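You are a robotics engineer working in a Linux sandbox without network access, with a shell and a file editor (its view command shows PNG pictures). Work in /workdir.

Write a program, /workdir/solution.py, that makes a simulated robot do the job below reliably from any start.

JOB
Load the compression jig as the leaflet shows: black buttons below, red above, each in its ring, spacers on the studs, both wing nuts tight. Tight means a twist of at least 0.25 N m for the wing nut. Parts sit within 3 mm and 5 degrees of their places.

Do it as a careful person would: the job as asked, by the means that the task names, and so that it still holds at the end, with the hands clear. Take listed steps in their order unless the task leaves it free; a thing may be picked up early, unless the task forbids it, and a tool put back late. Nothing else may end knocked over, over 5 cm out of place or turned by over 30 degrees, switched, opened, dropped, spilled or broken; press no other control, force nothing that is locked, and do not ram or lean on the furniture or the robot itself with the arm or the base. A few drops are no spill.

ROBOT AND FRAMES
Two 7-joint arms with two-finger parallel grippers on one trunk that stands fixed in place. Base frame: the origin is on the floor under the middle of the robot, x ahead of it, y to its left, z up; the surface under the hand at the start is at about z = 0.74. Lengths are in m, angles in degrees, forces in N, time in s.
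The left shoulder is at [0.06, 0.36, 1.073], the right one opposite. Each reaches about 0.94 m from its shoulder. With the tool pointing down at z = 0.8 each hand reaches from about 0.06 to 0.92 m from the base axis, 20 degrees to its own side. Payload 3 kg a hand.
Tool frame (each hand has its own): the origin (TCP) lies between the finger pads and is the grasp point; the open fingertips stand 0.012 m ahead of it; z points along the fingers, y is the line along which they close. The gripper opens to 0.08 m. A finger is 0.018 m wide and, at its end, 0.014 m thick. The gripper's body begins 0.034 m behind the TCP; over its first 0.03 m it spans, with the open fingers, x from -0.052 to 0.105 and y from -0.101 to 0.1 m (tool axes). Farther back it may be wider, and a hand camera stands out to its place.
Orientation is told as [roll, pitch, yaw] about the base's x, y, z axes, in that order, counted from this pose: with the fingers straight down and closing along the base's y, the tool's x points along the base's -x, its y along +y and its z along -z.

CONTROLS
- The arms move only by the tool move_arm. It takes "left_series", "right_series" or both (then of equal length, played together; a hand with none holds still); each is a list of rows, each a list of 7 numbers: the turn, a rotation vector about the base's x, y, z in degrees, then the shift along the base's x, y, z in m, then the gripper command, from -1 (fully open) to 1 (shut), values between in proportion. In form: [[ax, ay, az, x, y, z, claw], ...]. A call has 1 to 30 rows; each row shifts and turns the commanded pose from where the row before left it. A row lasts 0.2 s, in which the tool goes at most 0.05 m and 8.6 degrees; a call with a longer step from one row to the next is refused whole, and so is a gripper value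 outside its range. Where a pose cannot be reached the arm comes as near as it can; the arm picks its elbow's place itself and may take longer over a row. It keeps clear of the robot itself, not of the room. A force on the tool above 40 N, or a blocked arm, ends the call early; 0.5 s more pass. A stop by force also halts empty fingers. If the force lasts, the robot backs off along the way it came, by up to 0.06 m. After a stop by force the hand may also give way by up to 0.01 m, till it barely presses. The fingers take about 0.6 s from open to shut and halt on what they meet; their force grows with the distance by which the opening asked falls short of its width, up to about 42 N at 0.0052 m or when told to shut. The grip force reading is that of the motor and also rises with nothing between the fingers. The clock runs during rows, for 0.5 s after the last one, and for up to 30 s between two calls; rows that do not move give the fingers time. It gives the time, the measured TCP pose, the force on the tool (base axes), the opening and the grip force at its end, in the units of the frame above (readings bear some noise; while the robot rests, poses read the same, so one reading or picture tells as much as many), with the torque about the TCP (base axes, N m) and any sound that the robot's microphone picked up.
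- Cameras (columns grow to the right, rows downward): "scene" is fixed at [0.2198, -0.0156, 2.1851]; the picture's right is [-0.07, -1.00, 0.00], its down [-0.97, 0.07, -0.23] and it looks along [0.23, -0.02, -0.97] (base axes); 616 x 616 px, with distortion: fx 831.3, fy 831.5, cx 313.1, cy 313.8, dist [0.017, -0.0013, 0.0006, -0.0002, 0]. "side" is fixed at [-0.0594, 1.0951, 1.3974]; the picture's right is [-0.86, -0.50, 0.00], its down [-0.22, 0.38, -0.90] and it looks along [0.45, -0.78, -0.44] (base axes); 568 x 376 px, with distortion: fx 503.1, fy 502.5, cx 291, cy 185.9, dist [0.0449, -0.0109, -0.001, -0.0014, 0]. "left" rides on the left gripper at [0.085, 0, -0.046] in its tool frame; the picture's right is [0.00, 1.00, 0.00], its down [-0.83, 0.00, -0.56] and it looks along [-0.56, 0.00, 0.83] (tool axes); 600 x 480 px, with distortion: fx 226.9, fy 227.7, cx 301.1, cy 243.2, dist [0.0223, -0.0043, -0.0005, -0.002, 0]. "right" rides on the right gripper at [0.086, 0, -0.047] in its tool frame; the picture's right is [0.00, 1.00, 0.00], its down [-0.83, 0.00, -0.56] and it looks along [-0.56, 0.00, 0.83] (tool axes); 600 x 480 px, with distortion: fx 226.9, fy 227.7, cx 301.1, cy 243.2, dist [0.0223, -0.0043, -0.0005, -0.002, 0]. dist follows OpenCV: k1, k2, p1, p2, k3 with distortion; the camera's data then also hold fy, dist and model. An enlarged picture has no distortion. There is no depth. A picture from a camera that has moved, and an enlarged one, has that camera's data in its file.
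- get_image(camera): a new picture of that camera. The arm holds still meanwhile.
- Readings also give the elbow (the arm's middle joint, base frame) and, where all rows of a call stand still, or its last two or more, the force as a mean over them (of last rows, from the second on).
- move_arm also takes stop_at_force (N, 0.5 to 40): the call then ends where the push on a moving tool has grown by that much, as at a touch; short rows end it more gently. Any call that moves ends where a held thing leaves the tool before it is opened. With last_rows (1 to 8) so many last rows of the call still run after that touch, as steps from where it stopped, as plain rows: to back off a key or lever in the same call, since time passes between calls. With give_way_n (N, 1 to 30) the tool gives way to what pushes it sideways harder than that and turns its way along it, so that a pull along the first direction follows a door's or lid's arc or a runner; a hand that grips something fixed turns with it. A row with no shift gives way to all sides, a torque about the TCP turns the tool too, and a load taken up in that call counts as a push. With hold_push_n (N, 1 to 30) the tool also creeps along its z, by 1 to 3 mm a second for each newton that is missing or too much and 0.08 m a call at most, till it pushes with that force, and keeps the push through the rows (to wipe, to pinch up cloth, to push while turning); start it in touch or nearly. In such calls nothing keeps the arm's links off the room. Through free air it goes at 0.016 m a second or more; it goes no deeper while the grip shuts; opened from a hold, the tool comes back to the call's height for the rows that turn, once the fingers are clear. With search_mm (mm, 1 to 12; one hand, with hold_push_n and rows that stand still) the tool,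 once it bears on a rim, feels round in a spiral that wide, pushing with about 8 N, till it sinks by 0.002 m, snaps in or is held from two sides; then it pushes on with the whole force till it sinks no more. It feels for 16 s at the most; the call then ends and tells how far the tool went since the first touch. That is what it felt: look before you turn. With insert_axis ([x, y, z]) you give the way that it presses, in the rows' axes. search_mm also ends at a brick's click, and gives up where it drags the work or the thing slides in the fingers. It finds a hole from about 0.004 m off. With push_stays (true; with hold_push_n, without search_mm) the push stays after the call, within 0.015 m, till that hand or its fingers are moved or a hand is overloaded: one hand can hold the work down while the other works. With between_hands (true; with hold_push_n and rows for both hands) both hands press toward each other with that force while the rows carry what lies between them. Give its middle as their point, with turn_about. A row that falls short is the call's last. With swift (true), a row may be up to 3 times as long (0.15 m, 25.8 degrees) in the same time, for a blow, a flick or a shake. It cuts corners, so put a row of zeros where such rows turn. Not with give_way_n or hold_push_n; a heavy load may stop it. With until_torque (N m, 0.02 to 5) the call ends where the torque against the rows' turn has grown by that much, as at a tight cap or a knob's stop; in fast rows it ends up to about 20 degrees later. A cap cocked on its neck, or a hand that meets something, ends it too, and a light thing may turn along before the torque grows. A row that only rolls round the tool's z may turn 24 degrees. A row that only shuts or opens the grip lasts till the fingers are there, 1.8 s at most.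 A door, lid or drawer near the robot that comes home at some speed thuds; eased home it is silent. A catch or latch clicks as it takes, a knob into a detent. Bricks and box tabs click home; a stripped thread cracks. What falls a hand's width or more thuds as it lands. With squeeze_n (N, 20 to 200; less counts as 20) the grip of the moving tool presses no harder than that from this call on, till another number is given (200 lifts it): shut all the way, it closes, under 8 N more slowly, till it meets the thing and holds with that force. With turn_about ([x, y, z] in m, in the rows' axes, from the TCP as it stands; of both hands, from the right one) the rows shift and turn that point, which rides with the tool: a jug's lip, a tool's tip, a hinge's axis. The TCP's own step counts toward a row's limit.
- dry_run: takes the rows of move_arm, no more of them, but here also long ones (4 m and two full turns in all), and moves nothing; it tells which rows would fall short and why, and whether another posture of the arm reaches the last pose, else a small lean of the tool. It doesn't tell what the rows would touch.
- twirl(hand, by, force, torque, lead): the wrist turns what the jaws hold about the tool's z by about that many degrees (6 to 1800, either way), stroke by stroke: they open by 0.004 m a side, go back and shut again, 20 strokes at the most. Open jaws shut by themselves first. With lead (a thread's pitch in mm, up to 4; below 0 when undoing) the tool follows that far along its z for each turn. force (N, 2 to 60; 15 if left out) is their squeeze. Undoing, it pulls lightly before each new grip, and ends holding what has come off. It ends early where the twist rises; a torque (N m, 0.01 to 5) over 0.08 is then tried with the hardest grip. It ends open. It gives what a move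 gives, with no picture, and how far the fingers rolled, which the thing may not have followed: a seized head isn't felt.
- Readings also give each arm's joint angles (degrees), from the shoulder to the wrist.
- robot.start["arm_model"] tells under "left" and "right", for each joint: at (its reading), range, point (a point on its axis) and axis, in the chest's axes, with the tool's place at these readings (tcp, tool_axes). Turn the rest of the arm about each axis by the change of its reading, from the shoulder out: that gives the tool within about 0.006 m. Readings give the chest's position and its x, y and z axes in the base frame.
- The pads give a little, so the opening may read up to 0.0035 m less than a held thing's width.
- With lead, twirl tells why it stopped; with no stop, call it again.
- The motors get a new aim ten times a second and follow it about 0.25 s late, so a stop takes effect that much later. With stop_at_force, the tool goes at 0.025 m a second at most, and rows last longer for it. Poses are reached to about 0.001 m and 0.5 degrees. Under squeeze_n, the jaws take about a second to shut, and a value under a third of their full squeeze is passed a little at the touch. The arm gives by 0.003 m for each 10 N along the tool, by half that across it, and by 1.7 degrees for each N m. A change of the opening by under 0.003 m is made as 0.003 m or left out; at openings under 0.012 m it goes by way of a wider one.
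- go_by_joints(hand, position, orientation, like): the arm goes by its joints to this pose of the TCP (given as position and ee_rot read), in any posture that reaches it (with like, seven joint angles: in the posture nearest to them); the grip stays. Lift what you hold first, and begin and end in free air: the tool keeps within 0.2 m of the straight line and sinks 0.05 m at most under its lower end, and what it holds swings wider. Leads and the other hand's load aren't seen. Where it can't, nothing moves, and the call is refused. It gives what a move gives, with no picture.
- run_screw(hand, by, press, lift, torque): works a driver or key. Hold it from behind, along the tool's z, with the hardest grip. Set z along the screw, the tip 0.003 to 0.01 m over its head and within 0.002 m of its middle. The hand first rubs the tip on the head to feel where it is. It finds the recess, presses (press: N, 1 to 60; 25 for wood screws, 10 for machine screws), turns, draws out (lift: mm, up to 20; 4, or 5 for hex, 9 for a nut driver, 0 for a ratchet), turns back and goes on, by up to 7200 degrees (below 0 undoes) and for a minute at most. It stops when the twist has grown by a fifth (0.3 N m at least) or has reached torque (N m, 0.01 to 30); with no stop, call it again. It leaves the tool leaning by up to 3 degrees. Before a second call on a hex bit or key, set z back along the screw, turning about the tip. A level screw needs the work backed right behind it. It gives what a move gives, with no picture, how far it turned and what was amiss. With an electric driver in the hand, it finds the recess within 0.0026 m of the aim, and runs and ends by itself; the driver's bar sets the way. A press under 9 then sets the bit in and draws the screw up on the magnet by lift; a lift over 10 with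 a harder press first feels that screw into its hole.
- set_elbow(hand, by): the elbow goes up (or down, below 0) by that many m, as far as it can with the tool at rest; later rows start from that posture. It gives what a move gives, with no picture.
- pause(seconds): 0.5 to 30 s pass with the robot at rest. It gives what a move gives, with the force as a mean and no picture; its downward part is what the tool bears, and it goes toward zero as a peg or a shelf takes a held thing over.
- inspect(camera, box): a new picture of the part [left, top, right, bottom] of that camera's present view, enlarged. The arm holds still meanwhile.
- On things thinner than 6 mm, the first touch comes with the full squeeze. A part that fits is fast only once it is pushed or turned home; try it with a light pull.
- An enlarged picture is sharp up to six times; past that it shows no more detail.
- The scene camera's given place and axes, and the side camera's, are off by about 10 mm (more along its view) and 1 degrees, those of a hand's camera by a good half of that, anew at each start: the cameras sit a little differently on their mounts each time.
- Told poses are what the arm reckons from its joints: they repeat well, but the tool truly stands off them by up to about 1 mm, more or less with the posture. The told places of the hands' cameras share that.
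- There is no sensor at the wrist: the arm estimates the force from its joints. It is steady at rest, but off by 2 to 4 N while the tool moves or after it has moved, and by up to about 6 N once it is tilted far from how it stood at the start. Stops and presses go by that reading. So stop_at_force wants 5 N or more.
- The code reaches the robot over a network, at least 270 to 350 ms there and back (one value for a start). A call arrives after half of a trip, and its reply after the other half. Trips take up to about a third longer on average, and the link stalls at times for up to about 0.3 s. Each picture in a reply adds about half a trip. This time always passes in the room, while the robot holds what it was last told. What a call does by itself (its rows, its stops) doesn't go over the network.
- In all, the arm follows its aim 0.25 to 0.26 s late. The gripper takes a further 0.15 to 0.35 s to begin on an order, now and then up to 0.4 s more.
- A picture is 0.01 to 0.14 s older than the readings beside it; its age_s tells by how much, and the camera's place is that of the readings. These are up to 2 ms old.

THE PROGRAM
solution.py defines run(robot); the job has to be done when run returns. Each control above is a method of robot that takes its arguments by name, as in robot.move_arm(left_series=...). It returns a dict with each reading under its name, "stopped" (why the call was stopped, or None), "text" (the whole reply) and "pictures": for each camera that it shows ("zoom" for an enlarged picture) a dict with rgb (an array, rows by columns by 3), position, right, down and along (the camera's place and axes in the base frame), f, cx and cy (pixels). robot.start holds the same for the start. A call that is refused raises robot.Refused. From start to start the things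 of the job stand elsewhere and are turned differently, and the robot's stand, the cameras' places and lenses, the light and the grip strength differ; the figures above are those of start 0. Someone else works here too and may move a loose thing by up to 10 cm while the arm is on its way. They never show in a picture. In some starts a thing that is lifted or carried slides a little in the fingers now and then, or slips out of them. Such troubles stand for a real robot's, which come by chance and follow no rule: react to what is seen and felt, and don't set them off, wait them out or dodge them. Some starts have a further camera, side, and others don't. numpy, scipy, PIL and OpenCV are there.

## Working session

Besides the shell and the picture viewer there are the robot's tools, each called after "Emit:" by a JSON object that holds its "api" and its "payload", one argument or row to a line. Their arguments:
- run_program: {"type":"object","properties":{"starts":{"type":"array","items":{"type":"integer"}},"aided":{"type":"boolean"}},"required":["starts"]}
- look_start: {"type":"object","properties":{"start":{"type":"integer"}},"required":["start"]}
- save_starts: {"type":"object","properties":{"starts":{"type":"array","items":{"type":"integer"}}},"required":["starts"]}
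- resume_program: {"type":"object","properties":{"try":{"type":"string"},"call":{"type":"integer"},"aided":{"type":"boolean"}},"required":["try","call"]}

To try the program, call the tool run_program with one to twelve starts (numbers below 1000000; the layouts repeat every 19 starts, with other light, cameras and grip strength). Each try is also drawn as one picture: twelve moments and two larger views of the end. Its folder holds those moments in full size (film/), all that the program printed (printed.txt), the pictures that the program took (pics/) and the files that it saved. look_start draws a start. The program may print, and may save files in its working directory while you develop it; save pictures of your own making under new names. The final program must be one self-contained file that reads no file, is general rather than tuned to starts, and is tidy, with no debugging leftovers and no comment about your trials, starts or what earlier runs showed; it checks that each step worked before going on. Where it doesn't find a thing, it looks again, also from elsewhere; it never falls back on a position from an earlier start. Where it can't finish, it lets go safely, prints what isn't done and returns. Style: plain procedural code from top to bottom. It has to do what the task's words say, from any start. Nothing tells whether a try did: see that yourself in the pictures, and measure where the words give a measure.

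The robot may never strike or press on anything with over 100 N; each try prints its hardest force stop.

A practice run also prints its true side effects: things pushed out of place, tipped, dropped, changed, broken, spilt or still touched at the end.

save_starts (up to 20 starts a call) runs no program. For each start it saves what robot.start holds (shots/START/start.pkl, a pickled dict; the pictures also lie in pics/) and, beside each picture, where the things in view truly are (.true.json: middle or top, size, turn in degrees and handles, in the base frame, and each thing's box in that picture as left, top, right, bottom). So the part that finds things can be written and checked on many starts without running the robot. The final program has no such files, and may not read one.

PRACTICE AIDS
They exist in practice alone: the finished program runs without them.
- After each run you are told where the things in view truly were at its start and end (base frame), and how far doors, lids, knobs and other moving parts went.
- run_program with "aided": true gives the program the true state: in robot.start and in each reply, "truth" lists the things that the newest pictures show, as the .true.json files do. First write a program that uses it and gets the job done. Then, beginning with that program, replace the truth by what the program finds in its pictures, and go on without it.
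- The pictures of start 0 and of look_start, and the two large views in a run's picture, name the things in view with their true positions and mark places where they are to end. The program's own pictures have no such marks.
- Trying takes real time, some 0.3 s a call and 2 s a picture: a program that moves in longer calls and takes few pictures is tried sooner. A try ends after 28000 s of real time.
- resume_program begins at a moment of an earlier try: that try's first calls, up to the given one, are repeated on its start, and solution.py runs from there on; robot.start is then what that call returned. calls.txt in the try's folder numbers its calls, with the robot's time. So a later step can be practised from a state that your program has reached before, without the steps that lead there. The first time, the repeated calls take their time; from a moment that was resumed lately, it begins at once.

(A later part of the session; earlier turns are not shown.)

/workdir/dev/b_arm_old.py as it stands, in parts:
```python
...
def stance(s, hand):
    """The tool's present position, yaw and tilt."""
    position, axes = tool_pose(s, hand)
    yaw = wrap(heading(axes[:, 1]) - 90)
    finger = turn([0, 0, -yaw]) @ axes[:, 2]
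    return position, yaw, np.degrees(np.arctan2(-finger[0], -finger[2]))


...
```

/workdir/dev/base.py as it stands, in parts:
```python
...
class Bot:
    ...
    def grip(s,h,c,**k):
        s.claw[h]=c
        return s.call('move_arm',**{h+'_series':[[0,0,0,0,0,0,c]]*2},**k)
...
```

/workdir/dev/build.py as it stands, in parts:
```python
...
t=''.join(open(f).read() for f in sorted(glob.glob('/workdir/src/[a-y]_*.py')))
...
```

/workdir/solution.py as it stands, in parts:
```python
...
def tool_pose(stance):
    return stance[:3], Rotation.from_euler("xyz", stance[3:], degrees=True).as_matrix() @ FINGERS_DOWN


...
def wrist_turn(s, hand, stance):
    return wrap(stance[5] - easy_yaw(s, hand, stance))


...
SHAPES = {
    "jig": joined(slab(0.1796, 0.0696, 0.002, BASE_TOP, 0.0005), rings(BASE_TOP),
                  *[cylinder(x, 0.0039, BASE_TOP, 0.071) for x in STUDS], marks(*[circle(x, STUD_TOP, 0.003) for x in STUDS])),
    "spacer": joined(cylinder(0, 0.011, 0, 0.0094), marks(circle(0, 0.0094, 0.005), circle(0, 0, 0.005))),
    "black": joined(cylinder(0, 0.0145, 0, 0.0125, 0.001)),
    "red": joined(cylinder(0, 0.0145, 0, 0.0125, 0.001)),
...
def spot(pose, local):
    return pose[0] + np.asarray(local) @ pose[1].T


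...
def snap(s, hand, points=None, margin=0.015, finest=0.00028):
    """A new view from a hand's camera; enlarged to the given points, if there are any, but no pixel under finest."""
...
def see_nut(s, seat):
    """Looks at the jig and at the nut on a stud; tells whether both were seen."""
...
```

```bash
cd /workdir && cat dev/turns.py && cat dev/debug.py && cat dev/build.py && cat src/g_handle.py
```

```text
import sys,re,glob,numpy as np
W=lambda a:(a+180)%360-180
for d in sorted(x for r in sys.argv[1:] for x in glob.glob('/workdir/runs/%s_start*'%r)):
    try: L=open(d+'/log.txt').read().split('\n')
    except Exception: continue
    N={}; jig=None; cur=None; ny=None; gauge=None; inhand=None; seat=None
    for l in L:
        m=re.match(r'bring  nut.*seat\(nut (\S+)',l)
        if m: seat=m[1]; cur=None
        m=re.search(r'jig -> .* yaw (\S+)',l)
        if m and m[1]!='None': jig=float(m[1])
        m=re.search(r'nut -> .* yaw (\S+)',l)
        if m and m[1]!='None':
            ny=float(m[1])
            if cur in N and N[cur]['see']:
                n=N[cur]; y=-(ny-jig); exp=n['a']+n['cmd']; n['a']=exp+W(y-n['y0']-exp); n['cmd']=0; n['see']=False
                if n['flag']: n['hard'].append('%.2f%s'%(n['a']/360,n['flag'])); n['flag']=''
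        m=re.search(r'stop_at_force=8.* at \[\S+ \S+ ([\d.]+)\|',l)
        if m: touch=float(m[1])
        m=re.search(r'^    spin  \w+ \[.*?\] (\S+) 7.5 ',l)
        if m: N[seat]=dict(y0=-(ny-jig),a=0,cmd=float(m[1]),see=False,hard=[],flag='',touch=touch,first=float(m[1]))
        m=re.search(r'see_nut  seat\(nut (\S+)',l)
        if m:
            cur=m[1]
            if cur in N: N[cur]['see']=True
        m=re.search(r'spin  .*-> (\w+) at.* w([\d.]+)',l)
        if m: sp=(m[1]=='True',float(m[2]))
        m=re.search(r'-> stroke \((\S+) (\w+)',l)
        if m and cur in N: N[cur]['cmd']+=float(m[1]); N[cur]['flag']='*' if m[2]=='True' else ''; N[cur]['last']=m[2]
        m=re.search(r'move r.*step=0.03',l)
        m=re.search(r'-> gauge_nuts \((\S+) (\S+)\)',l)
        if m:
            for k,g in zip(('-66','66'),m.groups()):
                if k in N: N[k]['contact']=(N[k]['a']+N[k]['cmd'])/360+float(g)/0.00125
            cur=None
        if len(N)==2 and all(n.get('last')=='True' for n in N.values()) and not any('end' in n for n in N.values()):
            for n in N.values(): n['end']=(n['a']+n['cmd']-12*(n['cmd']>0))/360
            break
    print(d[-12:],' | '.join('touch %.1f first %3.0f contact %.2f end %.2f'%(n['touch'],n['first'],n.get('contact',0),n.get('end',0)) for n in N.values()))


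# ======== dev-only logging wrapper
import re, pickle, time, traceback, functools
_L = open('log.txt', 'w'); _V = []; stance_of = reading; _D = SimpleNamespace(depth=0, calls=0, truth=None, s=None)
def _f(x):
    if isinstance(x, tuple) and len(x) == 2 and isinstance(x[1], np.ndarray) and x[1].shape == (3, 3):
        e = Rotation.from_matrix(x[1]).as_euler('xyz', degrees=True)
        return '<%.1f %.1f %.1f|%.1f %.1f %.1f>' % (*(x[0] * 1e3), *e)
    if isinstance(x, np.ndarray) and x.shape == (6,): return '[%.1f %.1f %.1f|%.1f %.1f %.1f]' % (*(x[:3] * 1e3), *x[3:])
    if isinstance(x, np.ndarray): return str(np.round(x, 4).tolist()) if x.size < 5 else '#'
    if isinstance(x, (float, np.floating)): return '%.3g' % x
    if isinstance(x, SimpleNamespace):
        d = vars(x)
        if 'robot' in d: return ''
        if 'rgb' in d: return 'v%d' % d.get('n', -1)
        if 'place' in d: return 'seat(%s %.0f %s)' % (x.kind, x.place[0] * 1e3, _f(x.filled))
        if 'hold' in d: return 'grip(%s %s hold %s)' % (x.hand, _f(x.stance), _f(x.hold))
        if 'pose' in d: return '%s%s' % (x.kind, _f(x.pose))
    if isinstance(x, (list, tuple)): return '(' + ' '.join(_f(y) for y in x) + ')' if len(x) < 5 else '(%s ..%d)' % (_f(x[0]), len(x))
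    if isinstance(x, dict): return ' '.join('%s=%s' % (k, _f(v)) for k, v in x.items())
    return re.sub(r'stopped in row (\d+) \(\w+ hand\): ([^;]{0,45}).*', r'STOP\1 \2', str(x))
def _log(t): _L.write('  ' * _D.depth + t + '\n'); _L.flush()
def _wrap(name, pre):
    fn = globals()[name]
    def w(*a, **k):
        real = a
        if name == 'fit': a = (a[0], next((n for n, x in SHAPES.items() if x is a[1]), 'jig'), *a[2:])
        head = name + ' ' + ' '.join(_f(x) for x in (a[:2] if name in ('fit', 'colour_agrees') else a)) + ' ' + _f(k)
        if pre: _log('%s @%d' % (head, _D.calls)); _D.depth += 1
        try: r = fn(*real, **k)
        finally: _D.depth -= pre
        s = _D.s; extra = ''
        if name in ('move', 'spin', 'set_jaws') or (name == 'play' and 'search_mm' in k):
            h = a[1]; extra = ' at %s w%.1f F%s M%s' % (_f(stance_of(s, h)), s.now[h + '_width'] * 1e3, s.now[h + '_ft_force'], s.now[h + '_moment'][2])
            if name == 'move':
                off = a[2][-1] - stance_of(s, h); head = 'move %s %s %s' % (h[0], _f(a[2][-1]), _f(k))
                extra = ' off %.1f %.1f %.1f|%.1f' % (*(off[:3] * 1e3), np.abs(wrap(off[3:])).max()) + (extra if r or k.get('stop_at_force') else '')
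                drift = wrap(SIDE[h] * wrist_turn(s, h, stance_of(s, h)) - 45 - s.now[h + '_joint angles'][6])
                if abs(drift) > 30: extra += ' DRIFT %.0f %s' % (drift, s.now[h + '_joint angles'])
                if np.linalg.norm(off[:3]) > 0.006 and not r: extra += ' SHORT ' + s.now['text'][:300].replace('\n', ' ')
            if name == 'play': head = 'search'
        elif name == 'play': return r
        if name == 'fit' and _D.truth:
            c = spot(r[0], [0, 0, HEIGHT.get(a[1], 0.073) / 2]); nm = {'jig': 'com', 'black': 'rub', 'red': 'rub', 'nut': 'win'}.get(a[1], a[1][:3])
            ts = [t for t in _D.truth if t['name'].startswith(nm)]
            if ts:
                t = min(ts, key=lambda t: np.linalg.norm(c - t['centre'])); extra = ' vs truth %s tilt %s yaw %s' % (np.round((c - t['centre']) * 1e3, 1), t.get('tilt'), t.get('yaw'))
        if name == 'take_stock': extra = ' jig %s loose %s' % (_f(s.jig), ' '.join('%s(%.0f %.0f)' % (t.kind, *(t.pose[0][:2] * 1e3)) for t in s.loose))
        if name == 'calibrate': extra = ' mount ' + _f(s.mount_error[a[1]])
        if name == 'follow_slide':
            extra = ' hold ' + _f(a[2].hold); tool = tool_pose(s.stance[a[2].hand]); ts = [t for t in _D.truth or [] if np.linalg.norm(t['centre'] - tool[0]) < 0.03]
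            if ts: extra += ' TRUE %s tilt %s' % (np.round((ts[0]['centre'] - tool[0]) @ tool[1] * 1e3, 1), ts[0]['tilt'])
        if name == 'check_seat': extra = ' ' + _f(a[2])
        _log(('' if pre else head) + '-> ' + (name + ' ' if pre else '') + _f(r) + extra)
        return r
    globals()[name] = w
_order, _as_view, _set_up, _run = order, as_view, set_up, run
def order(s, name, **k):
    _D.calls += 1; e0 = s.now.get(k.get('hand', '') + '_elbow')
    r = _order(s, name, **k)
    if name == 'set_elbow': _log('ELBOW @%d %s %s -> %s off %s %s' % (_D.calls, k['hand'], e0, r[k['hand'] + '_elbow'], _f(reading(s, k['hand']) - s.stance[k['hand']]), r['text'][:120].split('\n')[0]))
    if r.get('truth') and name in ('get_image', 'inspect'): _D.truth = r['truth']
    if r.get('stopped') and not re.search('changed by as much|torque grew|it sank', r['stopped']): _log('ODDSTOP @%d t%.0f %s %s' % (_D.calls, r['clock'], r['stopped'][:150], ' '.join(_f(reading(s, h)) for h in HANDS)))
    if r.get('sound') or 'thud' in r.get('text', '') or 'crack' in r.get('text', ''): _log('SOUND ' + str(re.findall('heard: (.*)', r['text'])))
    return r
def as_view(s, hand, picture):
    v = _as_view(s, hand, picture); v.n = len(_V)
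    _V.append(dict(picture, rgb=cv2.imencode('.jpg', picture['rgb'], [cv2.IMWRITE_JPEG_QUALITY, 97, cv2.IMWRITE_JPEG_SAMPLING_FACTOR, cv2.IMWRITE_JPEG_SAMPLING_FACTOR_444])[1], hand=hand, truth=_D.truth, mount=s.mount_error[hand], call=_D.calls,
                   jig=s.jig, filled=[x.filled for x in s.seats], loose=[(t.kind, t.pose) for t in s.loose], read={k: x for k, x in s.now.items() if k not in ('pictures', 'text', 'truth', 'arm_model')}))
    return v
def set_up(robot):
    _D.s = _set_up(robot); return _D.s
for _n in 'fit move spin play set_jaws take_stock best_grip strays stance_at_bare_place colour_agrees way_out'.split():
    if _n in globals(): _wrap(_n, 0)
for _n in 'calibrate survey examine check_stack check_seat approach seat_part gauge_nuts pick_up follow_slide put_down carry_to_seat lower_onto_seat bring see_nut stroke centre_button feel_for_stud measure run_nut_down tighten drag_free level_plate'.split():
    if _n in globals(): _wrap(_n, 1)
_give_up = give_up
def give_up(s, trouble):
    _log(traceback.format_exc()); _give_up(s, trouble)
def _evaluate(robot):
    T = robot.get_image(camera='scene').get('truth') or []
    J = [t for t in T if t['name'] == 'compression jig']
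    if not J: return
    jp = upright(*J[0]['centre'][:2], BENCH, J[0]['yaw']); out = []; worst = 0
    for seat in _D.s.seats:
        nm = {'black': 'rub', 'red': 'rub', 'nut': 'win'}.get(seat.kind, seat.kind[:3])
        q = min(((np.array(t['centre']) - jp[0]) @ jp[1] - seat.place - UP * HEIGHT[seat.kind] / 2 for t in T if t['name'].startswith(nm)), key=np.linalg.norm, default=UP) * 1e3
        if seat.kind in BUTTONS: out.append('%.1f' % np.hypot(*q[:2]))
        elif seat.kind == 'nut': out.append('n%.1f' % q[2])
        worst = max(worst, np.linalg.norm(q))
    _L.write('EVAL worst %.1f: %s\n' % (worst, ' '.join(out)))
def run(robot):
    t0 = time.time()
    try: _run(robot)
    except Exception:
        _log(traceback.format_exc()); print(traceback.format_exc()[-300:])
    if _D.truth: _evaluate(robot)
    _L.write('STACK ' + ' '.join(_f(x) for x in _D.s.seats) + '\n'); _log('END sim %.0f s, real %.0f s, %d calls' % (_D.s.now['clock'], time.time() - t0, _D.calls))
    pickle.dump(_V, open('log.pkl', 'wb'))
import sys,glob
t=''.join(open(f).read() for f in sorted(glob.glob('/workdir/src/[a-y]_*.py')))
for a in sys.argv[1:]: t+=open('/workdir/dev/%s.py'%('debug' if a=='dev' else a)).read()
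compile(t,'solution.py','exec'); open('/workdir/solution.py','w').write(t); print(t.count('\n'),'lines')


# ---------------------------------------------------------------- picking and placing
# A grip has the hand, the stance that takes the part, the part's pose in the tool's frame and its width.

def obstacles(s, thing, place, radius=0.35):
    """Points on everything near a place but the thing itself."""
    points = np.vstack([s.clutter, skins_of(others(s, thing))])
    return points[np.hypot(*(points[:, :2] - place[:2]).T) < radius]


def finger_drop(axes):
    """How far the fingers' lowest corner lies under the tool's origin."""
    return 0.012 * abs(axes[2, 2]) + 0.009 * abs(axes[2, 0])


def body_drop(axes):
    """The same for the hand's body."""
    return -(hand_boxes(0.0)[:5] * axes[2]).min(1).sum(1).min()


def clearance(s, hand, stance, opening, points):
    """The least distance from the hand and wrist to the points, and from all but the fingers to the bench."""
    position, axes = tool_pose(stance)
    boxes, local = hand_boxes(opening), ((points - position) @ axes)[:, None]
    gaps = np.maximum(np.maximum(boxes[:, 0] - local, local - boxes[:, 1]), 0)
    wrist, axis = wrist_of(stance, s.shoulder[hand] + 0.25 * UP)
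    balls = wrist + np.vstack([np.outer([-0.08, -0.04, 0, 0.04, 0.08], axis), 0.1 * (s.shoulder[hand] - wrist)])
    past_wrist = np.linalg.norm(points[:, None] - balls, axis=2).min(initial=balls[:, 2].min() - BENCH) - 0.064
    return min(np.sqrt((gaps ** 2).sum(2).min(initial=1)), position[2] - body_drop(axes) - BENCH, past_wrist)


def crowding(gap):
    return 3 * ramp(gap, 0.012, 0.002) + ramp(gap, 0.03, 0.012) * 0.3


def grips(kind, pose):
    """The ways to take a part between the pads, each with a cost. Off-centre grips serve in tight places;
    a nut that lies on its side is taken by the tips of its wings, with the fingers square if one tip is at the bench."""
    bottom = spot(pose, SHAPES[kind].skin)[:, 2].min()
    angles = (0, 180) if kind in PLATES else (0, 180, 20, -20, 160, 200, 90, 270) if kind == "nut" else range(0, 360, 15)
    rolls, shifts = ((0, 4, -4, 8, -8), (0, 0.015, -0.015, 0.03, -0.03)) if kind in PLATES else ([0], (0, 0.0045, -0.0045))
    for angle, tilt, roll, shift in product(angles, (0, 10, -10, 20, -20, 27, -27, 33, 38, 43, 48), rolls, shifts):
        by_wings = kind == "nut" and angle % 180 == 90
        line = pose[1] @ towards(angle + 90)
        slope = np.degrees(np.arcsin(line[2]))
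        axes = turn([0, 0, heading(line) - 90]) @ turn([0 if by_wings else slope + roll, 0, 0]) @ turn([0, tilt, 0]) @ FINGERS_DOWN
        middle = spot(pose, UP * (0.014 if by_wings else 0.006 if kind == "nut" else HEIGHT[kind] / 2))
        middle = middle + shift * (pose[1][:, 0] if kind in PLATES else towards(heading(line) + 90))
        width = 0.041 if by_wings else WIDTH[kind]
        floor = (BENCH if kind in PLATES else bottom) + 0.002 + abs(axes[2, 1]) * (width / 2 + 0.02)
        rise = max(floor + finger_drop(axes) - middle[2], finger_drop(axes) - 0.007 if kind in PLATES else 0)
        if abs(slope) > 27 or rise > finger_drop(axes) + 0.0005 or (by_wings and abs(slope) > 10 and tilt):
            continue
        upward = np.cross(axes[:, 1], towards(heading(line) + 90))
        stance = stance_for((middle + upward * rise / upward[2], axes))
        frame = pose if kind == "nut" else nudged(pose, [0, 0, 0, 0, 0, angle])
        cost = (abs(tilt) / 20 + abs(roll) / 2 + abs(slope) / 5 + 3 * by_wings + 2 * (shift != 0) + 50 * max(abs(shift) - 0.015, 0)
                + 0.3 * (kind == "nut" and angle % 90 > 0))
        yield SimpleNamespace(stance=stance, hold=chained(inverse(tool_pose(stance)), frame), width=width, by_wings=by_wings, cost=cost)


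def stance_at_seat(s, hand, seat, grip, thing):
    """The best stance that puts a held part on its seat, or None."""
    goal, best = chained(s.jig, upright(*seat.place)), (np.inf, None)
    if grip.by_wings:
        return None
    points = obstacles(s, thing, goal[0], 0.14)
    for pose in turned_about(goal, (0, 180) if seat.kind in PLATES else range(0, 360, 15)):
        stance = stance_for(chained(pose, inverse(grip.hold)))
        floor = max(seat.place[2] + finger_drop(tool_pose(stance)[1]) + 0.0015, STUD_TOP - 0.0305 if seat.kind == "spacer" else 0)
        stance[2] = stance[2] if seat.kind in PLATES else max(stance[2], BENCH + floor)
        if np.abs(stance[3:5]).max() > (6 if seat.kind == "nut" else 22):
            return None
        if reachable(s, hand, stance) and reachable(s, hand, at_height(stance, TRAVEL_Z)):
            gap, wrist = clearance(s, hand, stance, grip.width + 0.009, points), wrist_turn(s, hand, stance)
            along = abs(wrap(stance[5] - heading(s.jig[1][:, 0]), 180))
            cost = crowding(gap) + (abs(wrist - 100) / 30 if seat.kind == "nut" else abs(wrist) / 200 + along / 200)
            if gap > 0.001 and cost < best[0]:
                best = cost, stance
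    return best[1]


def times_blocked(s, stance):
    """How often the way down to a stance like this one was blocked."""
    return sum((np.abs(wrap(stance - other)) < [0.003, 0.003, 0.003, 3, 3, 20]).all() for other in s.blocked)


def best_grip(s, thing, seat, hands):
    """The cheapest grip that is free of obstacles; one that reaches the seat too comes first."""
< truncated lines 234-238 >
...(wrist_turn(s, hand, grip.stance)) / 200 + abs(apart(grip.stance, s.shoulder[hand]) - 0.5)
                        + 0.2 * (hand != s.hand) + s.rng.uniform(0, 0.5) * max(thing.tries - 2, 0) + 5 * times_blocked(s, grip.stance))
                options.append((cost, SimpleNamespace(**vars(grip), hand=hand)))
    best, reaches = (np.inf, None), {}
    for cost, grip in sorted(options, key=lambda option: option[0]):
        if cost >= best[0]:
            break
        gap = clearance(s, grip.hand, grip.stance, grip.width + 0.012, points)
        if gap > 0.001:
            key = grip.hand, grip.by_wings, round(grip.hold[1][0, 2], 1), round(grip.hold[1][1, 2], 1)
            if key not in reaches:
                reaches[key] = stance_at_seat(s, grip.hand, seat, grip, thing) is not None
            cost += crowding(gap) + (0 if reaches[key] else 6 + least_lean(thing.kind, grip)[0] / 4)
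            if cost < best[0]:
                best = cost, grip
    return best[1]


def least_lean(kind, grip):
    """How nearly upright a held part can be put down, and the tilt of the tool for that."""
    options = []
    for tilt in range(-20, 53 if kind == "nut" else 41, 2):
        angle = lean(chained(tool_pose(np.r_[0, 0, 0, 0, tilt, 0]), grip.hold))
        options.append((angle if kind in ("nut", *PLATES) else min(angle, 180 - angle), tilt))
    return min(options)


def stance_at_bare_place(s, grip, thing, seat):
    """A stance that puts a held part down on the bare bench, where a hand that reaches its seat can take it."""
    hand, here = grip.hand, s.stance[grip.hand]
    tilt, goal = least_lean(thing.kind, grip)[1], spot(s.jig, seat.place)
    takers = [other for other in HANDS if spare_reach(s, other, np.r_[goal[:2], BENCH + 0.04, 0, 0, 0]) > 0.003] or HANDS
    size = np.abs(SHAPES[thing.kind].skin).max()
    options = []
    for place in GRID[::10, ::10][s.bare[::10, ::10] > size * 0.6 + 0.015]:
        if any(0.36 < apart(place, s.shoulder[other]) < 0.76 for other in takers):
            options.append((apart(place, here) + 0.3 * apart(place, goal) - 3 * min(s.bare[cell(place)], size + 0.05), place))
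    for _, place in sorted(options, key=lambda option: option[0]):
        points = obstacles(s, thing, place)
        for swing in sorted(range(-120, 121, 20), key=lambda angle: abs(angle - wrist_turn(s, hand, here))):
            stance = np.r_[place, 0, 0, tilt, easy_yaw(s, hand, np.r_[place, 0]) + swing]
            skin = spot(chained(tool_pose(stance), grip.hold), SHAPES[thing.kind].skin)
            axes = tool_pose(stance)[1]
            stance[2] = BENCH + max(-skin[:, 2].min(), finger_drop(axes) + 0.0025, body_drop(axes) + 0.007)
            room = np.linalg.norm(points[:, None, :2] - skin[::6, :2], axis=2).min(initial=1)
            if (room > 0.025 and min(s.bare[cell(point)] for point in skin[::6]) > 0.015 and reachable(s, hand, stance)
                    and clearance(s, hand, stance, grip.width + 0.02, points) > 0.006):
                return stance
    raise RuntimeError("there is no room to put a part down")


def holds(s, grip):
    return abs(s.now[grip.hand + "_width"] + 0.0012 - grip.width) < 0.0035


def let_go(s, hand, opening):
    set_jaws(s, hand, opening)
    move(s, hand, [within_reach(s, hand, at_height(s.stance[hand], s.stance[hand][2] + 0.04))], step=0.03)
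    s.grip = None


def way_out(s, thing):
    """The level shift that takes a part farthest from its neighbours and keeps it on the bench and within reach."""
    skin, points = spot(thing.pose, SHAPES[thing.kind].skin), obstacles(s, thing, thing.pose[0])
    beside = cKDTree(np.vstack([points[points[:, 2] > skin[:, 2].min() + 0.002, :2], [0, 0]]))

    def merit(shift):
        end = middle_of(thing) + shift
        room = [min(beside.query(skin[:, :2] + share * shift[:2])[0].min(), 0.03) for share in (0.2, 0.4, 0.7, 1)]
        reach = min(abs(apart(end, s.shoulder[hand]) - 0.55) for hand in HANDS)
        return sum(room) + 2 * min(s.inland[cell(end)], 0.06) - max(reach - 0.2, 0) + s.rng.uniform(0, 0.002 * thing.tries)

    return max(((0.06 if thing.kind in PLATES else 0.04) * towards(angle) for angle in range(0, 360, 15)), key=merit)


def drag_free(s, thing):
    """Presses the shut fingers on a part that no grip gets hold of and drags it to where it has more room.
    A steep plate is pressed on its upper edge."""
    skin, points = spot(thing.pose, SHAPES[thing.kind].skin), obstacles(s, thing, thing.pose[0])
    shift, best = np.r_[way_out(s, thing), 0, 0, 0], (np.inf, None, None)
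    uphill = 0.02 * np.sign(thing.pose[1][2, 1]) * (abs(thing.pose[1][2, 1]) > 0.6)
    offsets = [thing.pose[1] @ [x, uphill, 0] for x in (0, -0.04, 0.04)] if thing.kind in PLATES else [np.zeros(3)]
    for hand, offset, ahead, tilt, yaw in product(HANDS, offsets, (0, 0.1, 0.2), (0, 20, 35), range(0, 360, 20)):
        touch = middle_of(thing) + offset + ahead * shift[:3]
        touch[2] = skin[np.argsort(np.hypot(*(skin - touch)[:, :2].T))[:12], 2].max()
        axes = tool_pose(np.r_[touch, 0, tilt, yaw])[1]
        stance = np.r_[touch - axes @ [-0.009 * (tilt > 0), 0, 0.012], 0, tilt, yaw]
        cost = (tilt / 20 + 30 * np.linalg.norm(offset) + (40 if uphill else 4) * ahead
                + abs(wrist_turn(s, hand, stance)) / 200 + 5 * times_blocked(s, stance))
        if cost < best[0] and all(reachable(s, hand, other) for other in (stance, stance + shift, at_height(stance, stance[2] + 0.02))):
            gap = min(clearance(s, hand, stance + share * shift, 0.0, points) for share in (0, 0.5, 1))
            if gap > 0.001 and cost + crowding(gap) < best[0]:
                best = cost + crowding(gap), hand, stance
    _, hand, stance = best
    if hand is None:
        s.blanks.append((thing.kind, thing.pose[0]))
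    else:
        make_way(s, hand)
        s.hand, s.opening[hand] = hand, 0.0
        s.blocked.append(stance)
        above, below = at_height(stance, stance[2] + 0.02), at_height(stance, stance[2] - 0.008)
        if not travel(s, hand, above) and move(s, hand, [below], step=0.001, stop_at_force=6):
            pressed = at_height(stance, s.stance[hand][2] - (0.003 if thing.kind in PLATES else 0.0013))
            move(s, hand, [pressed, pressed + shift], step=0.004, stop_at_force=20)
        let_go(s, hand, 0.0)
        s.dropped.add(thing.kind)
        s.checked = False
    survey(s)


def approach(s, thing, seat):
    """Looks at a part closely with the hand that is to take it; gives the grip, or None."""
    thing.tries += 1
    if thing.tries > 12:
        raise RuntimeError(f"a part ({thing.kind}) cannot be taken")
    grip = best_grip(s, thing, seat, HANDS)
    hand = s.hand = grip.hand if grip else min(HANDS, key=lambda name: abs(apart(thing.pose[0], s.shoulder[name]) - 0.5))
    make_way(s, hand)
    s.opening[hand] = 0.08
    travel(s, hand, lookout(s, hand, thing.pose[0], grip.stance[5] if grip else easy_yaw(s, hand, thing.pose[0])))
    if not examine(s, hand, thing):
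        s.blanks.append((thing.kind, thing.pose[0]))
        survey(s)
        return None
    for empty in s.seats:
        if empty.kind == thing.kind and not empty.filled and sits_well(empty, chained(inverse(s.jig), thing.pose)):
            count_as_seated(s, thing, empty)
            return None
    grip = best_grip(s, thing, seat, HANDS)
    if grip is None or thing.misses >= 3:
        return drag_free(s, thing)
    s.hand = grip.hand
    return grip if s.hand == hand else None


def count_as_seated(s, thing, seat):
    s.loose = [other for other in s.loose if other is not thing]
    seat.filled = upright(*seat.place[:2], seat.place[2] + 0.006 * (seat.kind == "nut"))


def level_plate(s, grip):
    """Turns a held plate level about its highest edge, so that it comes off a stud without binding."""
    pose = chained(tool_pose(s.stance[grip.hand]), grip.hold)
    level = upright(*pose[0][:2], spot(pose, SHAPES["top"].skin)[:, 2].max() - HEIGHT["top"], heading(pose[1][:, 0]))
    move(s, grip.hand, [stance_for(chained(level, inverse(grip.hold)))], step=0.004, stop_at_force=20)


def pick_up(s, thing, grip):
    """Goes down on a part and grips it; tells whether the jaws have it. For a grip by the wings it feels for the bench first."""
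    hand, z = grip.hand, grip.stance[2]
    s.opening[hand] = grip.width + 0.012
    above, low = at_height(grip.stance, z + 0.025), at_height(grip.stance, z + 0.003 * grip.by_wings)
    if travel(s, hand, above) or move(s, hand, [low], stop_at_force=10):
        s.blocked.append(grip.stance)
    else:
        if grip.by_wings:
            move(s, hand, [at_height(grip.stance, z - 0.005)], step=0.0006, stop_at_force=7)
            move(s, hand, [at_height(s.stance[hand], s.stance[hand][2] + 0.0006)])
        set_jaws(s, hand, 0.0)
        if holds(s, grip):
            s.grip = grip
            if thing.kind in PLATES and lean(thing.pose) > 2.5:
                level_plate(s, grip)
            return True
    thing.misses += 1
    let_go(s, hand, grip.width + 0.014)
    return False


def follow_slide(s, thing, grip):
    """Looks at the held part and corrects the hold for how it has slid; tells whether it was seen well.
    A small part counts as tipped only where that explains the picture much better."""
    tool, plate = tool_pose(s.stance[grip.hand]), thing.kind in PLATES
    pose, found = chained(tool, grip.hold), []
    view = snap(s, grip.hand, spot(pose, SHAPES[thing.kind].skin))
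    for tilts, give in (([0], 3 if plate else 0.2), ([-18, -12, -6, 6, 12, 18], 3)):
        guesses = [nudged(pose, [0, 0, z, 0, tilt, 0]) for z in np.arange(-0.008, 0.003, 0.001) for tilt in tilts]
        slack = [0.004, 0.001, 0.003, 6, give, 1] if plate else [0.0001, 0.001, 0.003, 0.2, give, 3]
        found.append(fit([view], SHAPES[thing.kind], guesses, [], slack, 0.004 * plate, 0.001))
    seen, quality = found[int(found[1][1] > found[0][1] + 0.2)]
    if quality > 0.4:
        grip.hold = chained(inverse(tool), seen)
    return quality > 0.4


def put_down(s, thing, seat, grip):
    """Puts a held part on a bare place, from where it can be taken anew; tells whether it got there."""
    stance = stance_at_bare_place(s, grip, thing, seat)
    if travel(s, grip.hand, at_height(stance, stance[2] + 0.012)) or not holds(s, grip):
        return False
    move(s, grip.hand, [stance], stop_at_force=8)
    pose = chained(tool_pose(s.stance[grip.hand]), grip.hold)
    thing.pose = upright(*spot(pose, UP * HEIGHT[thing.kind] / 2)[:2], BENCH, heading(pose[1][:, 0]))
    let_go(s, grip.hand, grip.width + 0.02)
    return True


def carry_to_seat(s, thing, seat, grip):
    """Brings a held part to its seat and looks at both; gives the stance that seats it, or None."""
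    hand = grip.hand
    stance = stance_at_seat(s, hand, seat, grip, thing)
    if stance is None:
        return None
    over = at_height(stance, TRAVEL_Z)
    if thing.kind in PLATES:
        over[:3] += 0.075 * s.jig[1][:, 1] * np.sign((s.shoulder[hand] - s.jig[0]) @ s.jig[1][:, 1])
    if travel(s, hand, within_reach(s, hand, over)) or not holds(s, grip) or not follow_slide(s, thing, grip):
        return None
    held = [(thing.kind, chained(tool_pose(s.stance[hand]), grip.hold))]
    if not place_jig(s, [snap(s, hand, spot(s.jig, SHAPES["jig"].skin))], held=held):
        s.checked = False
        return None
    return stance_at_seat(s, hand, seat, grip, thing)


def feel_for_stud(s, hand, kind, radius):
    """Lets a hole that bears on a stud's shoulder find the stud. The robot's search pushes on till it is
    stopped, which with a spacer would be by the palm, so a spacer is only rubbed round once."""
    if kind == "spacer":
        low = at_height(s.stance[hand], s.stance[hand][2] - 0.0015)
        move(s, hand, [low + np.r_[radius * towards(angle), 0, 0, 0] for angle in range(0, 361, 45)] + [low])
    else:
        play(s, hand, [np.zeros(6)] * 2, hold_push_n=6, search_mm=3)


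def centre_button(s, seat, hand):
    """Looks at a held button that bears on its seat and shifts it to the middle of its ring."""
    place = chained(s.jig, upright(*seat.place))
    view = snap(s, hand, spot(place, SHAPES[seat.kind].skin), 0.025)
    button, quality = fit([view], SHAPES[seat.kind], [place], solids_of(stacked(s)), LEVEL, 0.004, 0.0005)
    slack = [0.002, 0.002, 0.0002, 0.1, 0.1, 0.5]
    jig, jig_quality = fit([view], stack_shape(s), [s.jig], solids_of([(seat.kind, button)]), slack, 0.002, 0.0005)
    shift, here = np.r_[(spot(jig, seat.place) - button[0])[:2], 0, 0, 0, 0], s.stance[hand]
    if quality > 0.42 and jig_quality > 0.5 and np.linalg.norm(shift) > 0.0005:
        raised = at_height(here, here[2] + 0.004)
        move(s, hand, [raised, raised + shift, at_height(here + shift, here[2] + 0.0005)], step=0.004)


def lower_onto_seat(s, seat, grip, stance):
    """Lowers a held part gently, feeling for the studs if it has holes; tells whether it got down."""
    hand, depth = grip.hand, stance[2] - spot(tool_pose(stance), grip.hold[0])[2]
    above = at_height(stance, stance[2] + 0.015 if seat.kind in BUTTONS else BENCH + STUD_TOP + depth + 0.005)
    if travel(s, hand, above) or not holds(s, grip):
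        return False
    lowest = stance[2] + {"nut": 0.0095, "spacer": 0.008, "middle": 0.0025, "top": 0.0025}.get(seat.kind, 0.004)
    for radius in (0, 0.0013, 0.0023):
        if radius:
            feel_for_stud(s, hand, seat.kind, radius)
            stance = np.r_[s.stance[hand][:2], stance[2:]]
        if holds(s, grip):
            move(s, hand, [at_height(stance, stance[2] - (0.0012 if seat.kind in BUTTONS else 0.0005))], stop_at_force=8)
        if s.stance[hand][2] < lowest or seat.kind in BUTTONS or not holds(s, grip):
            break
    return holds(s, grip) and s.stance[hand][2] < lowest


def seat_part(s, thing, seat, grip):
    """Puts a held part on its seat; tells whether it got there."""
    for _ in range(3):
        stance = carry_to_seat(s, thing, seat, grip) if holds(s, grip) else None
        if stance is None:
            return False
        if lower_onto_seat(s, seat, grip, stance):
            if seat.kind in BUTTONS:
                centre_button(s, seat, grip.hand)
            elif seat.kind == "nut":
                start_nut(s, grip)
            count_as_seated(s, thing, seat)
            let_go(s, grip.hand, grip.width + 0.009)
            s.checked = False
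            return True
    return False


def bring(s, thing, seat):
    """Takes a part to its seat. One that cannot go there at once, or that lies astray on the jig, goes to a bare place."""
    grip = approach(s, thing, seat)
    if grip is None or not pick_up(s, thing, grip):
        return
    if not lies_on_jig(s, thing) and seat_part(s, thing, seat, grip):
        return
    if not holds(s, grip) or not put_down(s, thing, seat, grip):
        s.dropped.add(thing.kind)
        s.checked = False
        let_go(s, grip.hand, grip.width + 0.009)
        survey(s)
```

```bash
cd /workdir && cat > dev/exp9.py <<'EOF'

# ======== dev experiment: nuts on bare studs, to find the seat (all loops bounded)
import json
_X = open('cyc.txt', 'w'); _T0 = time.time(); _seats0 = leaflet_seats
_W0 = float(np.random.default_rng().uniform(10, 120))
def leaflet_seats(): return [seat for seat in _seats0() if seat.kind == 'nut']
def _note(**k): _X.write(json.dumps(k) + '\n'); _X.flush()
def _truth(s, tag, seat, **k):
    T = s.robot.get_image(camera='scene').get('truth') or []
    T = T + (_D.truth or [])
    place = spot(s.jig, seat.place)
    J = [t for t in T if t['name'].startswith('com')]
    N = [t for t in T if t['name'].startswith('win') and np.hypot(*(np.array(t['centre']) - place)[:2]) < 0.03]
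    _note(t=tag, stud=float(seat.place[0]), jig=J and (J[0]['centre'], J[0]['yaw']), nut=N and (N[0]['name'], N[0]['centre'], N[0]['yaw'], N[0]['tilt']), foot=float(seat.filled[0][2]) if seat.filled else None, **k)
_start_nut = start_nut
def start_nut(s, grip):
    seat = [x for x in s.seats if not x.filled][0]
    snap(s, grip.hand, spot(s.jig, SHAPES['jig'].skin))
    _truth(s, 'touch', seat, tool=s.stance[grip.hand].tolist(), hold=spot(tool_pose(s.stance[grip.hand]), grip.hold[0]).tolist()); w = wrist_turn(s, grip.hand, s.stance[grip.hand])
    _start_nut(s, grip)
    snap(s, grip.hand, spot(s.jig, SHAPES['jig'].skin))
    _truth(s, 'started', seat, turned=float(w - wrist_turn(s, grip.hand, s.stance[grip.hand])))
_stroke9 = stroke
def stroke(s, seat, by, pace):
    _truth(s, 'seen', seat)
    r = _stroke9(s, seat, by, pace)
    _note(t='str', stud=float(seat.place[0]), turned=float(r[0]), tight=bool(r[1]), w=_D.spun[0], stop=_D.spun[1], M=_D.spun[3])
    return r
def tighten(s):
    global TIGHT
    TIGHT = 0.7
    for seat in s.seats:
        stops = 0
        for _ in range(22):
            if time.time() - _T0 > 1500 or not see_nut(s, seat): break
            if stops >= 2: break
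            turned, tight = stroke(s, seat, 90, 10)
            stops += tight
        _truth(s, 'end', seat)
_spin8 = spin
def spin(s, hand, *a):
    r = _spin8(s, hand, *a); _D.spun = (s.now[hand + '_width'], bool(r), s.now[hand + '_ft_force'], s.now[hand + '_moment'][2]); return r
_D.spun = (0, False, [0, 0, 0], 0)
EOF
python3 dev/build.py dev exp9 && sed -i 's|abs(wrist - 100) / 30|abs(wrist - _W0) / 30|' solution.py && grep -n "_W0" solution.py && cat src/f_look.py | sed -n 200,335p
```

```text
1717 lines
1056:            cost = crowding(gap) + (abs(wrist - _W0) / 30 if seat.kind == "nut" else abs(wrist) / 200 + along / 200)
1679:_W0 = float(np.random.default_rng().uniform(10, 120))


def take_stock(s, views):
    """Lists the loose parts, the clutter and the bare places that the views show."""
    if not place_jig(s, nearest_views(views, s.jig[0]), 0.024):
        place_jig(s, nearest_views(views, s.jig[0]), 0.12)
    maps, shown = merged_maps(views, BENCH + 0.008)
    top = bench_top(maps)
    s.inland, s.bare, beyond = depth_inside(top), depth_inside(top & (maps["bench"] > 0.6)), depth_inside(~top)
    s.loose = []
    for kind in (*PLATES, *BUTTONS, "spacer", "nut"):
        wanted = sum(seat.kind == kind and not seat.filled for seat in s.seats)
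        found = sightings(s, views, maps, kind) if wanted else []
        doubt = [np.interp(beyond[cell(pose[0])], (0, 0.002, 0.012, 0.035), (0, 0.1, 0.1, 0.4))
                 + 0.3 * sum(k == kind and apart(p, pose[0]) < 0.012 for k, p in s.blanks) for pose, _ in found]
        for rank in np.argsort([less - score for less, (_, score) in zip(doubt, found)]):
            pose, score = found[rank]
            listed = any(other.kind == kind and covers(kind, other.pose, pose[0], 0.012 if kind == "nut" else 0.003) for other in s.loose)
            if wanted and score - doubt[rank] > 0.15 and not listed:
                s.loose.append(loose_part(kind, pose))
                wanted -= 1
    s.clutter = clutter_points(maps, shown, top, skins_of(others(s)))


def survey(s):
    take_stock(s, views_of_bench(s, s.rng.uniform(-0.04, 0.04, 2)))


def lookout(s, hand, place, yaw, z=TRAVEL_Z):
    """A stance from which the camera sees a place; beyond reach, one that faces it."""
    stance = np.r_[place[:2], z, 0, 0, yaw]
    if spare_reach(s, hand, stance) < -0.03:
        stance[5] = heading(place - s.shoulder[hand]) + wrap(yaw - heading(place - s.shoulder[hand])) / 3
    stance = within_reach(s, hand, stance)
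    stance[5] = easy_yaw(s, hand, stance) + np.clip(wrist_turn(s, hand, stance), -138, 138)
    return stance


def resting_poses(kind, place, yaw, levels):
    """The ways a part may lie at a place, on any of the levels."""
    if kind in PLATES:
        turns = [turn([0, 0, yaw + a]) @ turn([0, t, 0]) @ turn([r, 0, 0])
                 for a, t, r in product((0, -6, 6), (0, 10, -10, 20, -20), (0, 15, -15, 30, -30, 48, -48, 65, -65))]
    elif kind == "nut":
        turns = [turn([0, 0, a]) @ turn([r, 0, 0]) @ turn([0, 0, twist])
                 for r, twist in ((0, 0), (180, 0), (122, 0), (90, 20), (90, -20), (45, 0)) for a in range(0, 360 if r % 180 else 180, 15)]
    else:
        turns = [np.eye(3)] + [turn([0, 0, a]) @ turn([r, 0, 0]) for r in (30, 60, 90) for a in range(0, 360 if r < 90 else 180, 30)]
    skin = SHAPES[kind].skin
    return [(np.r_[place[:2] - (axes @ skin.mean(0))[:2], z - (skin @ axes[2]).min()], axes) for axes in turns for z in levels]


def stands_clear(kind, pose, solids):
    """Whether a part with this pose would be outside the bench and the solids."""
    skin = spot(pose, SHAPES[kind].skin)
    depth = np.max([BENCH - skin[:, 2]] + [-(skin @ planes[:, :3].T + planes[:, 3]).max(1) for planes in solids], axis=0)
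    return (depth > 0.0025).mean() < 0.04


def examine(s, hand, thing):
    """Fits a part's pose from where the hand is and, unless it plainly stands upright, from a second side too."""
    kind, place = thing.kind, middle_of(thing)
    screens = solids_of([other for other in others(s, thing) if apart(other[1][0], place) < 0.15])
    views = [snap(s, hand, spot(thing.pose, SHAPES[kind].skin), 0.03)]
    if lean(thing.pose) < 3:
        angles = range(0, 180, 12) if kind == "nut" else (0, -4, 4) if kind in PLATES else [0]
        level = upright(*thing.pose[0], heading(thing.pose[1][:, 0]))
        pose, quality = fit(views, SHAPES[kind], turned_about(level, angles), screens, LEVEL, 0.015)
        if quality > 0.65 and colour_agrees(views[0], kind, pose, screens):
            thing.pose = pose
            return True
    here = s.stance[hand]
    travel(s, hand, lookout(s, hand, place, here[5] - 100 * np.sign(wrist_turn(s, hand, here))))
    views.append(snap(s, hand, spot(thing.pose, SHAPES[kind].skin), 0.03))
    near = skins_of(others(s, thing))
    near = near[np.hypot(*(near - place)[:, :2].T) < (0.1 if kind in PLATES else 0.035)]
    levels = np.arange(BENCH, min(near[:, 2].max(initial=BENCH + REST_TOP), BENCH + STUD_TOP) + 0.004, 0.007)
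    guesses = resting_poses(kind, place, heading(thing.pose[1][:, 0]), levels)
    rough = rough_fits(views, SHAPES[kind], guesses, screens, 0.02, 0.004 if kind in PLATES else 0.002)
    rough = sorted(rough[:60], key=lambda pose: not stands_clear(kind, pose, screens))[:4]
    changes = list(product([0], [0], (0, -0.003, 0.003), (0, -7, 7), (0, -4, 4), (0, -3, 3)))
    pose, quality = fit(views, SHAPES[kind], [nudged(pose, change) for pose in rough for change in changes], screens, FREE, 0.004, 0.001)
    if quality < 0.6 or not stands_clear(kind, pose, screens) or not any(colour_agrees(view, kind, pose, screens) for view in views):
        return False
    thing.pose = pose
    return True


def check_stack(s):
    """Looks at the jig from above; a part of the open level that is not in its place counts as loose again."""
    hand = s.hand
    for swings in ([0], [50, -50], [50, -50]):
        make_way(s, hand)
        across, views = heading(s.jig[1][:, 1]), []
        yaw = min((across, across + 180), key=lambda angle: abs(wrap(angle - easy_yaw(s, hand, s.jig[0]))))
        for swing in swings:
            travel(s, hand, lookout(s, hand, s.jig[0], yaw + swing, TRAVEL_Z + 0.025))
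            views.append(snap(s, hand, spot(s.jig, SHAPES["jig"].skin)))
        if place_jig(s, views):
            misses = [seat for seat in open_level(s) if not check_seat(s, views, seat)]
            if not misses or len(views) > 1:
                for seat in misses:
                    s.loose.insert(0, loose_part(seat.kind, chained(s.jig, seat.filled)))
                    s.dropped.add(seat.kind)
                    seat.filled = None
                s.checked = True
                return
        elif len(views) > 1:
            survey(s)
    raise RuntimeError("the jig is not seen any more")


def open_level(s):
    """The filled seats that no plate covers."""
    filled = [seat for seat in s.seats if seat.filled]
    floor = max([seat.place[2] for seat in filled if seat.kind in PLATES], default=0)
    return [seat for seat in filled if seat.place[2] >= floor and seat.kind != "nut"]


def check_seat(s, views, seat):
    """Measures where a placed part sits and tells whether that is close enough. Its height shows only in two views."""
    rest = [(other.kind, chained(s.jig, other.filled)) for other in s.seats if other.filled and other is not seat]
    screens = solids_of([("jig", s.jig)] + rest)
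    rises, slack = ([0], [0.003, 0.003, 0.0003, 0.3, 0.3, 2]) if len(views) == 1 else ((0, 0.003, 0.006), [0.003, 0.003, 0.002, 2, 2, 2])
    pose, quality = fit(views, SHAPES[seat.kind], [chained(s.jig, upright(*(seat.place + rise * UP))) for rise in rises], screens, slack)
    if quality < SURE + 0.1 * (len(views) == 1) or not colour_agrees(views[0], seat.kind, pose, screens):
        return False
    seat.filled = chained(inverse(s.jig), pose)
    return sits_well(seat, seat.filled)


def sits_well(seat, pose):
    """Whether a part with this pose on the jig is in its place. A nut may still stand high, and cannot be this near a stud unless it is on it."""
    off, limit = pose[0] - seat.place, 0.0016 if seat.kind in BUTTONS else 0.009 if seat.kind == "nut" else 0.0025
    askew = seat.kind in PLATES and max(abs(wrap(heading(pose[1][:, 0]), 180)), lean(pose)) > 2
    return np.hypot(*off[:2]) < limit and abs(off[2]) < (0.012 if seat.kind == "nut" else 0.0018) and lean(pose) < 5 and not askew
```

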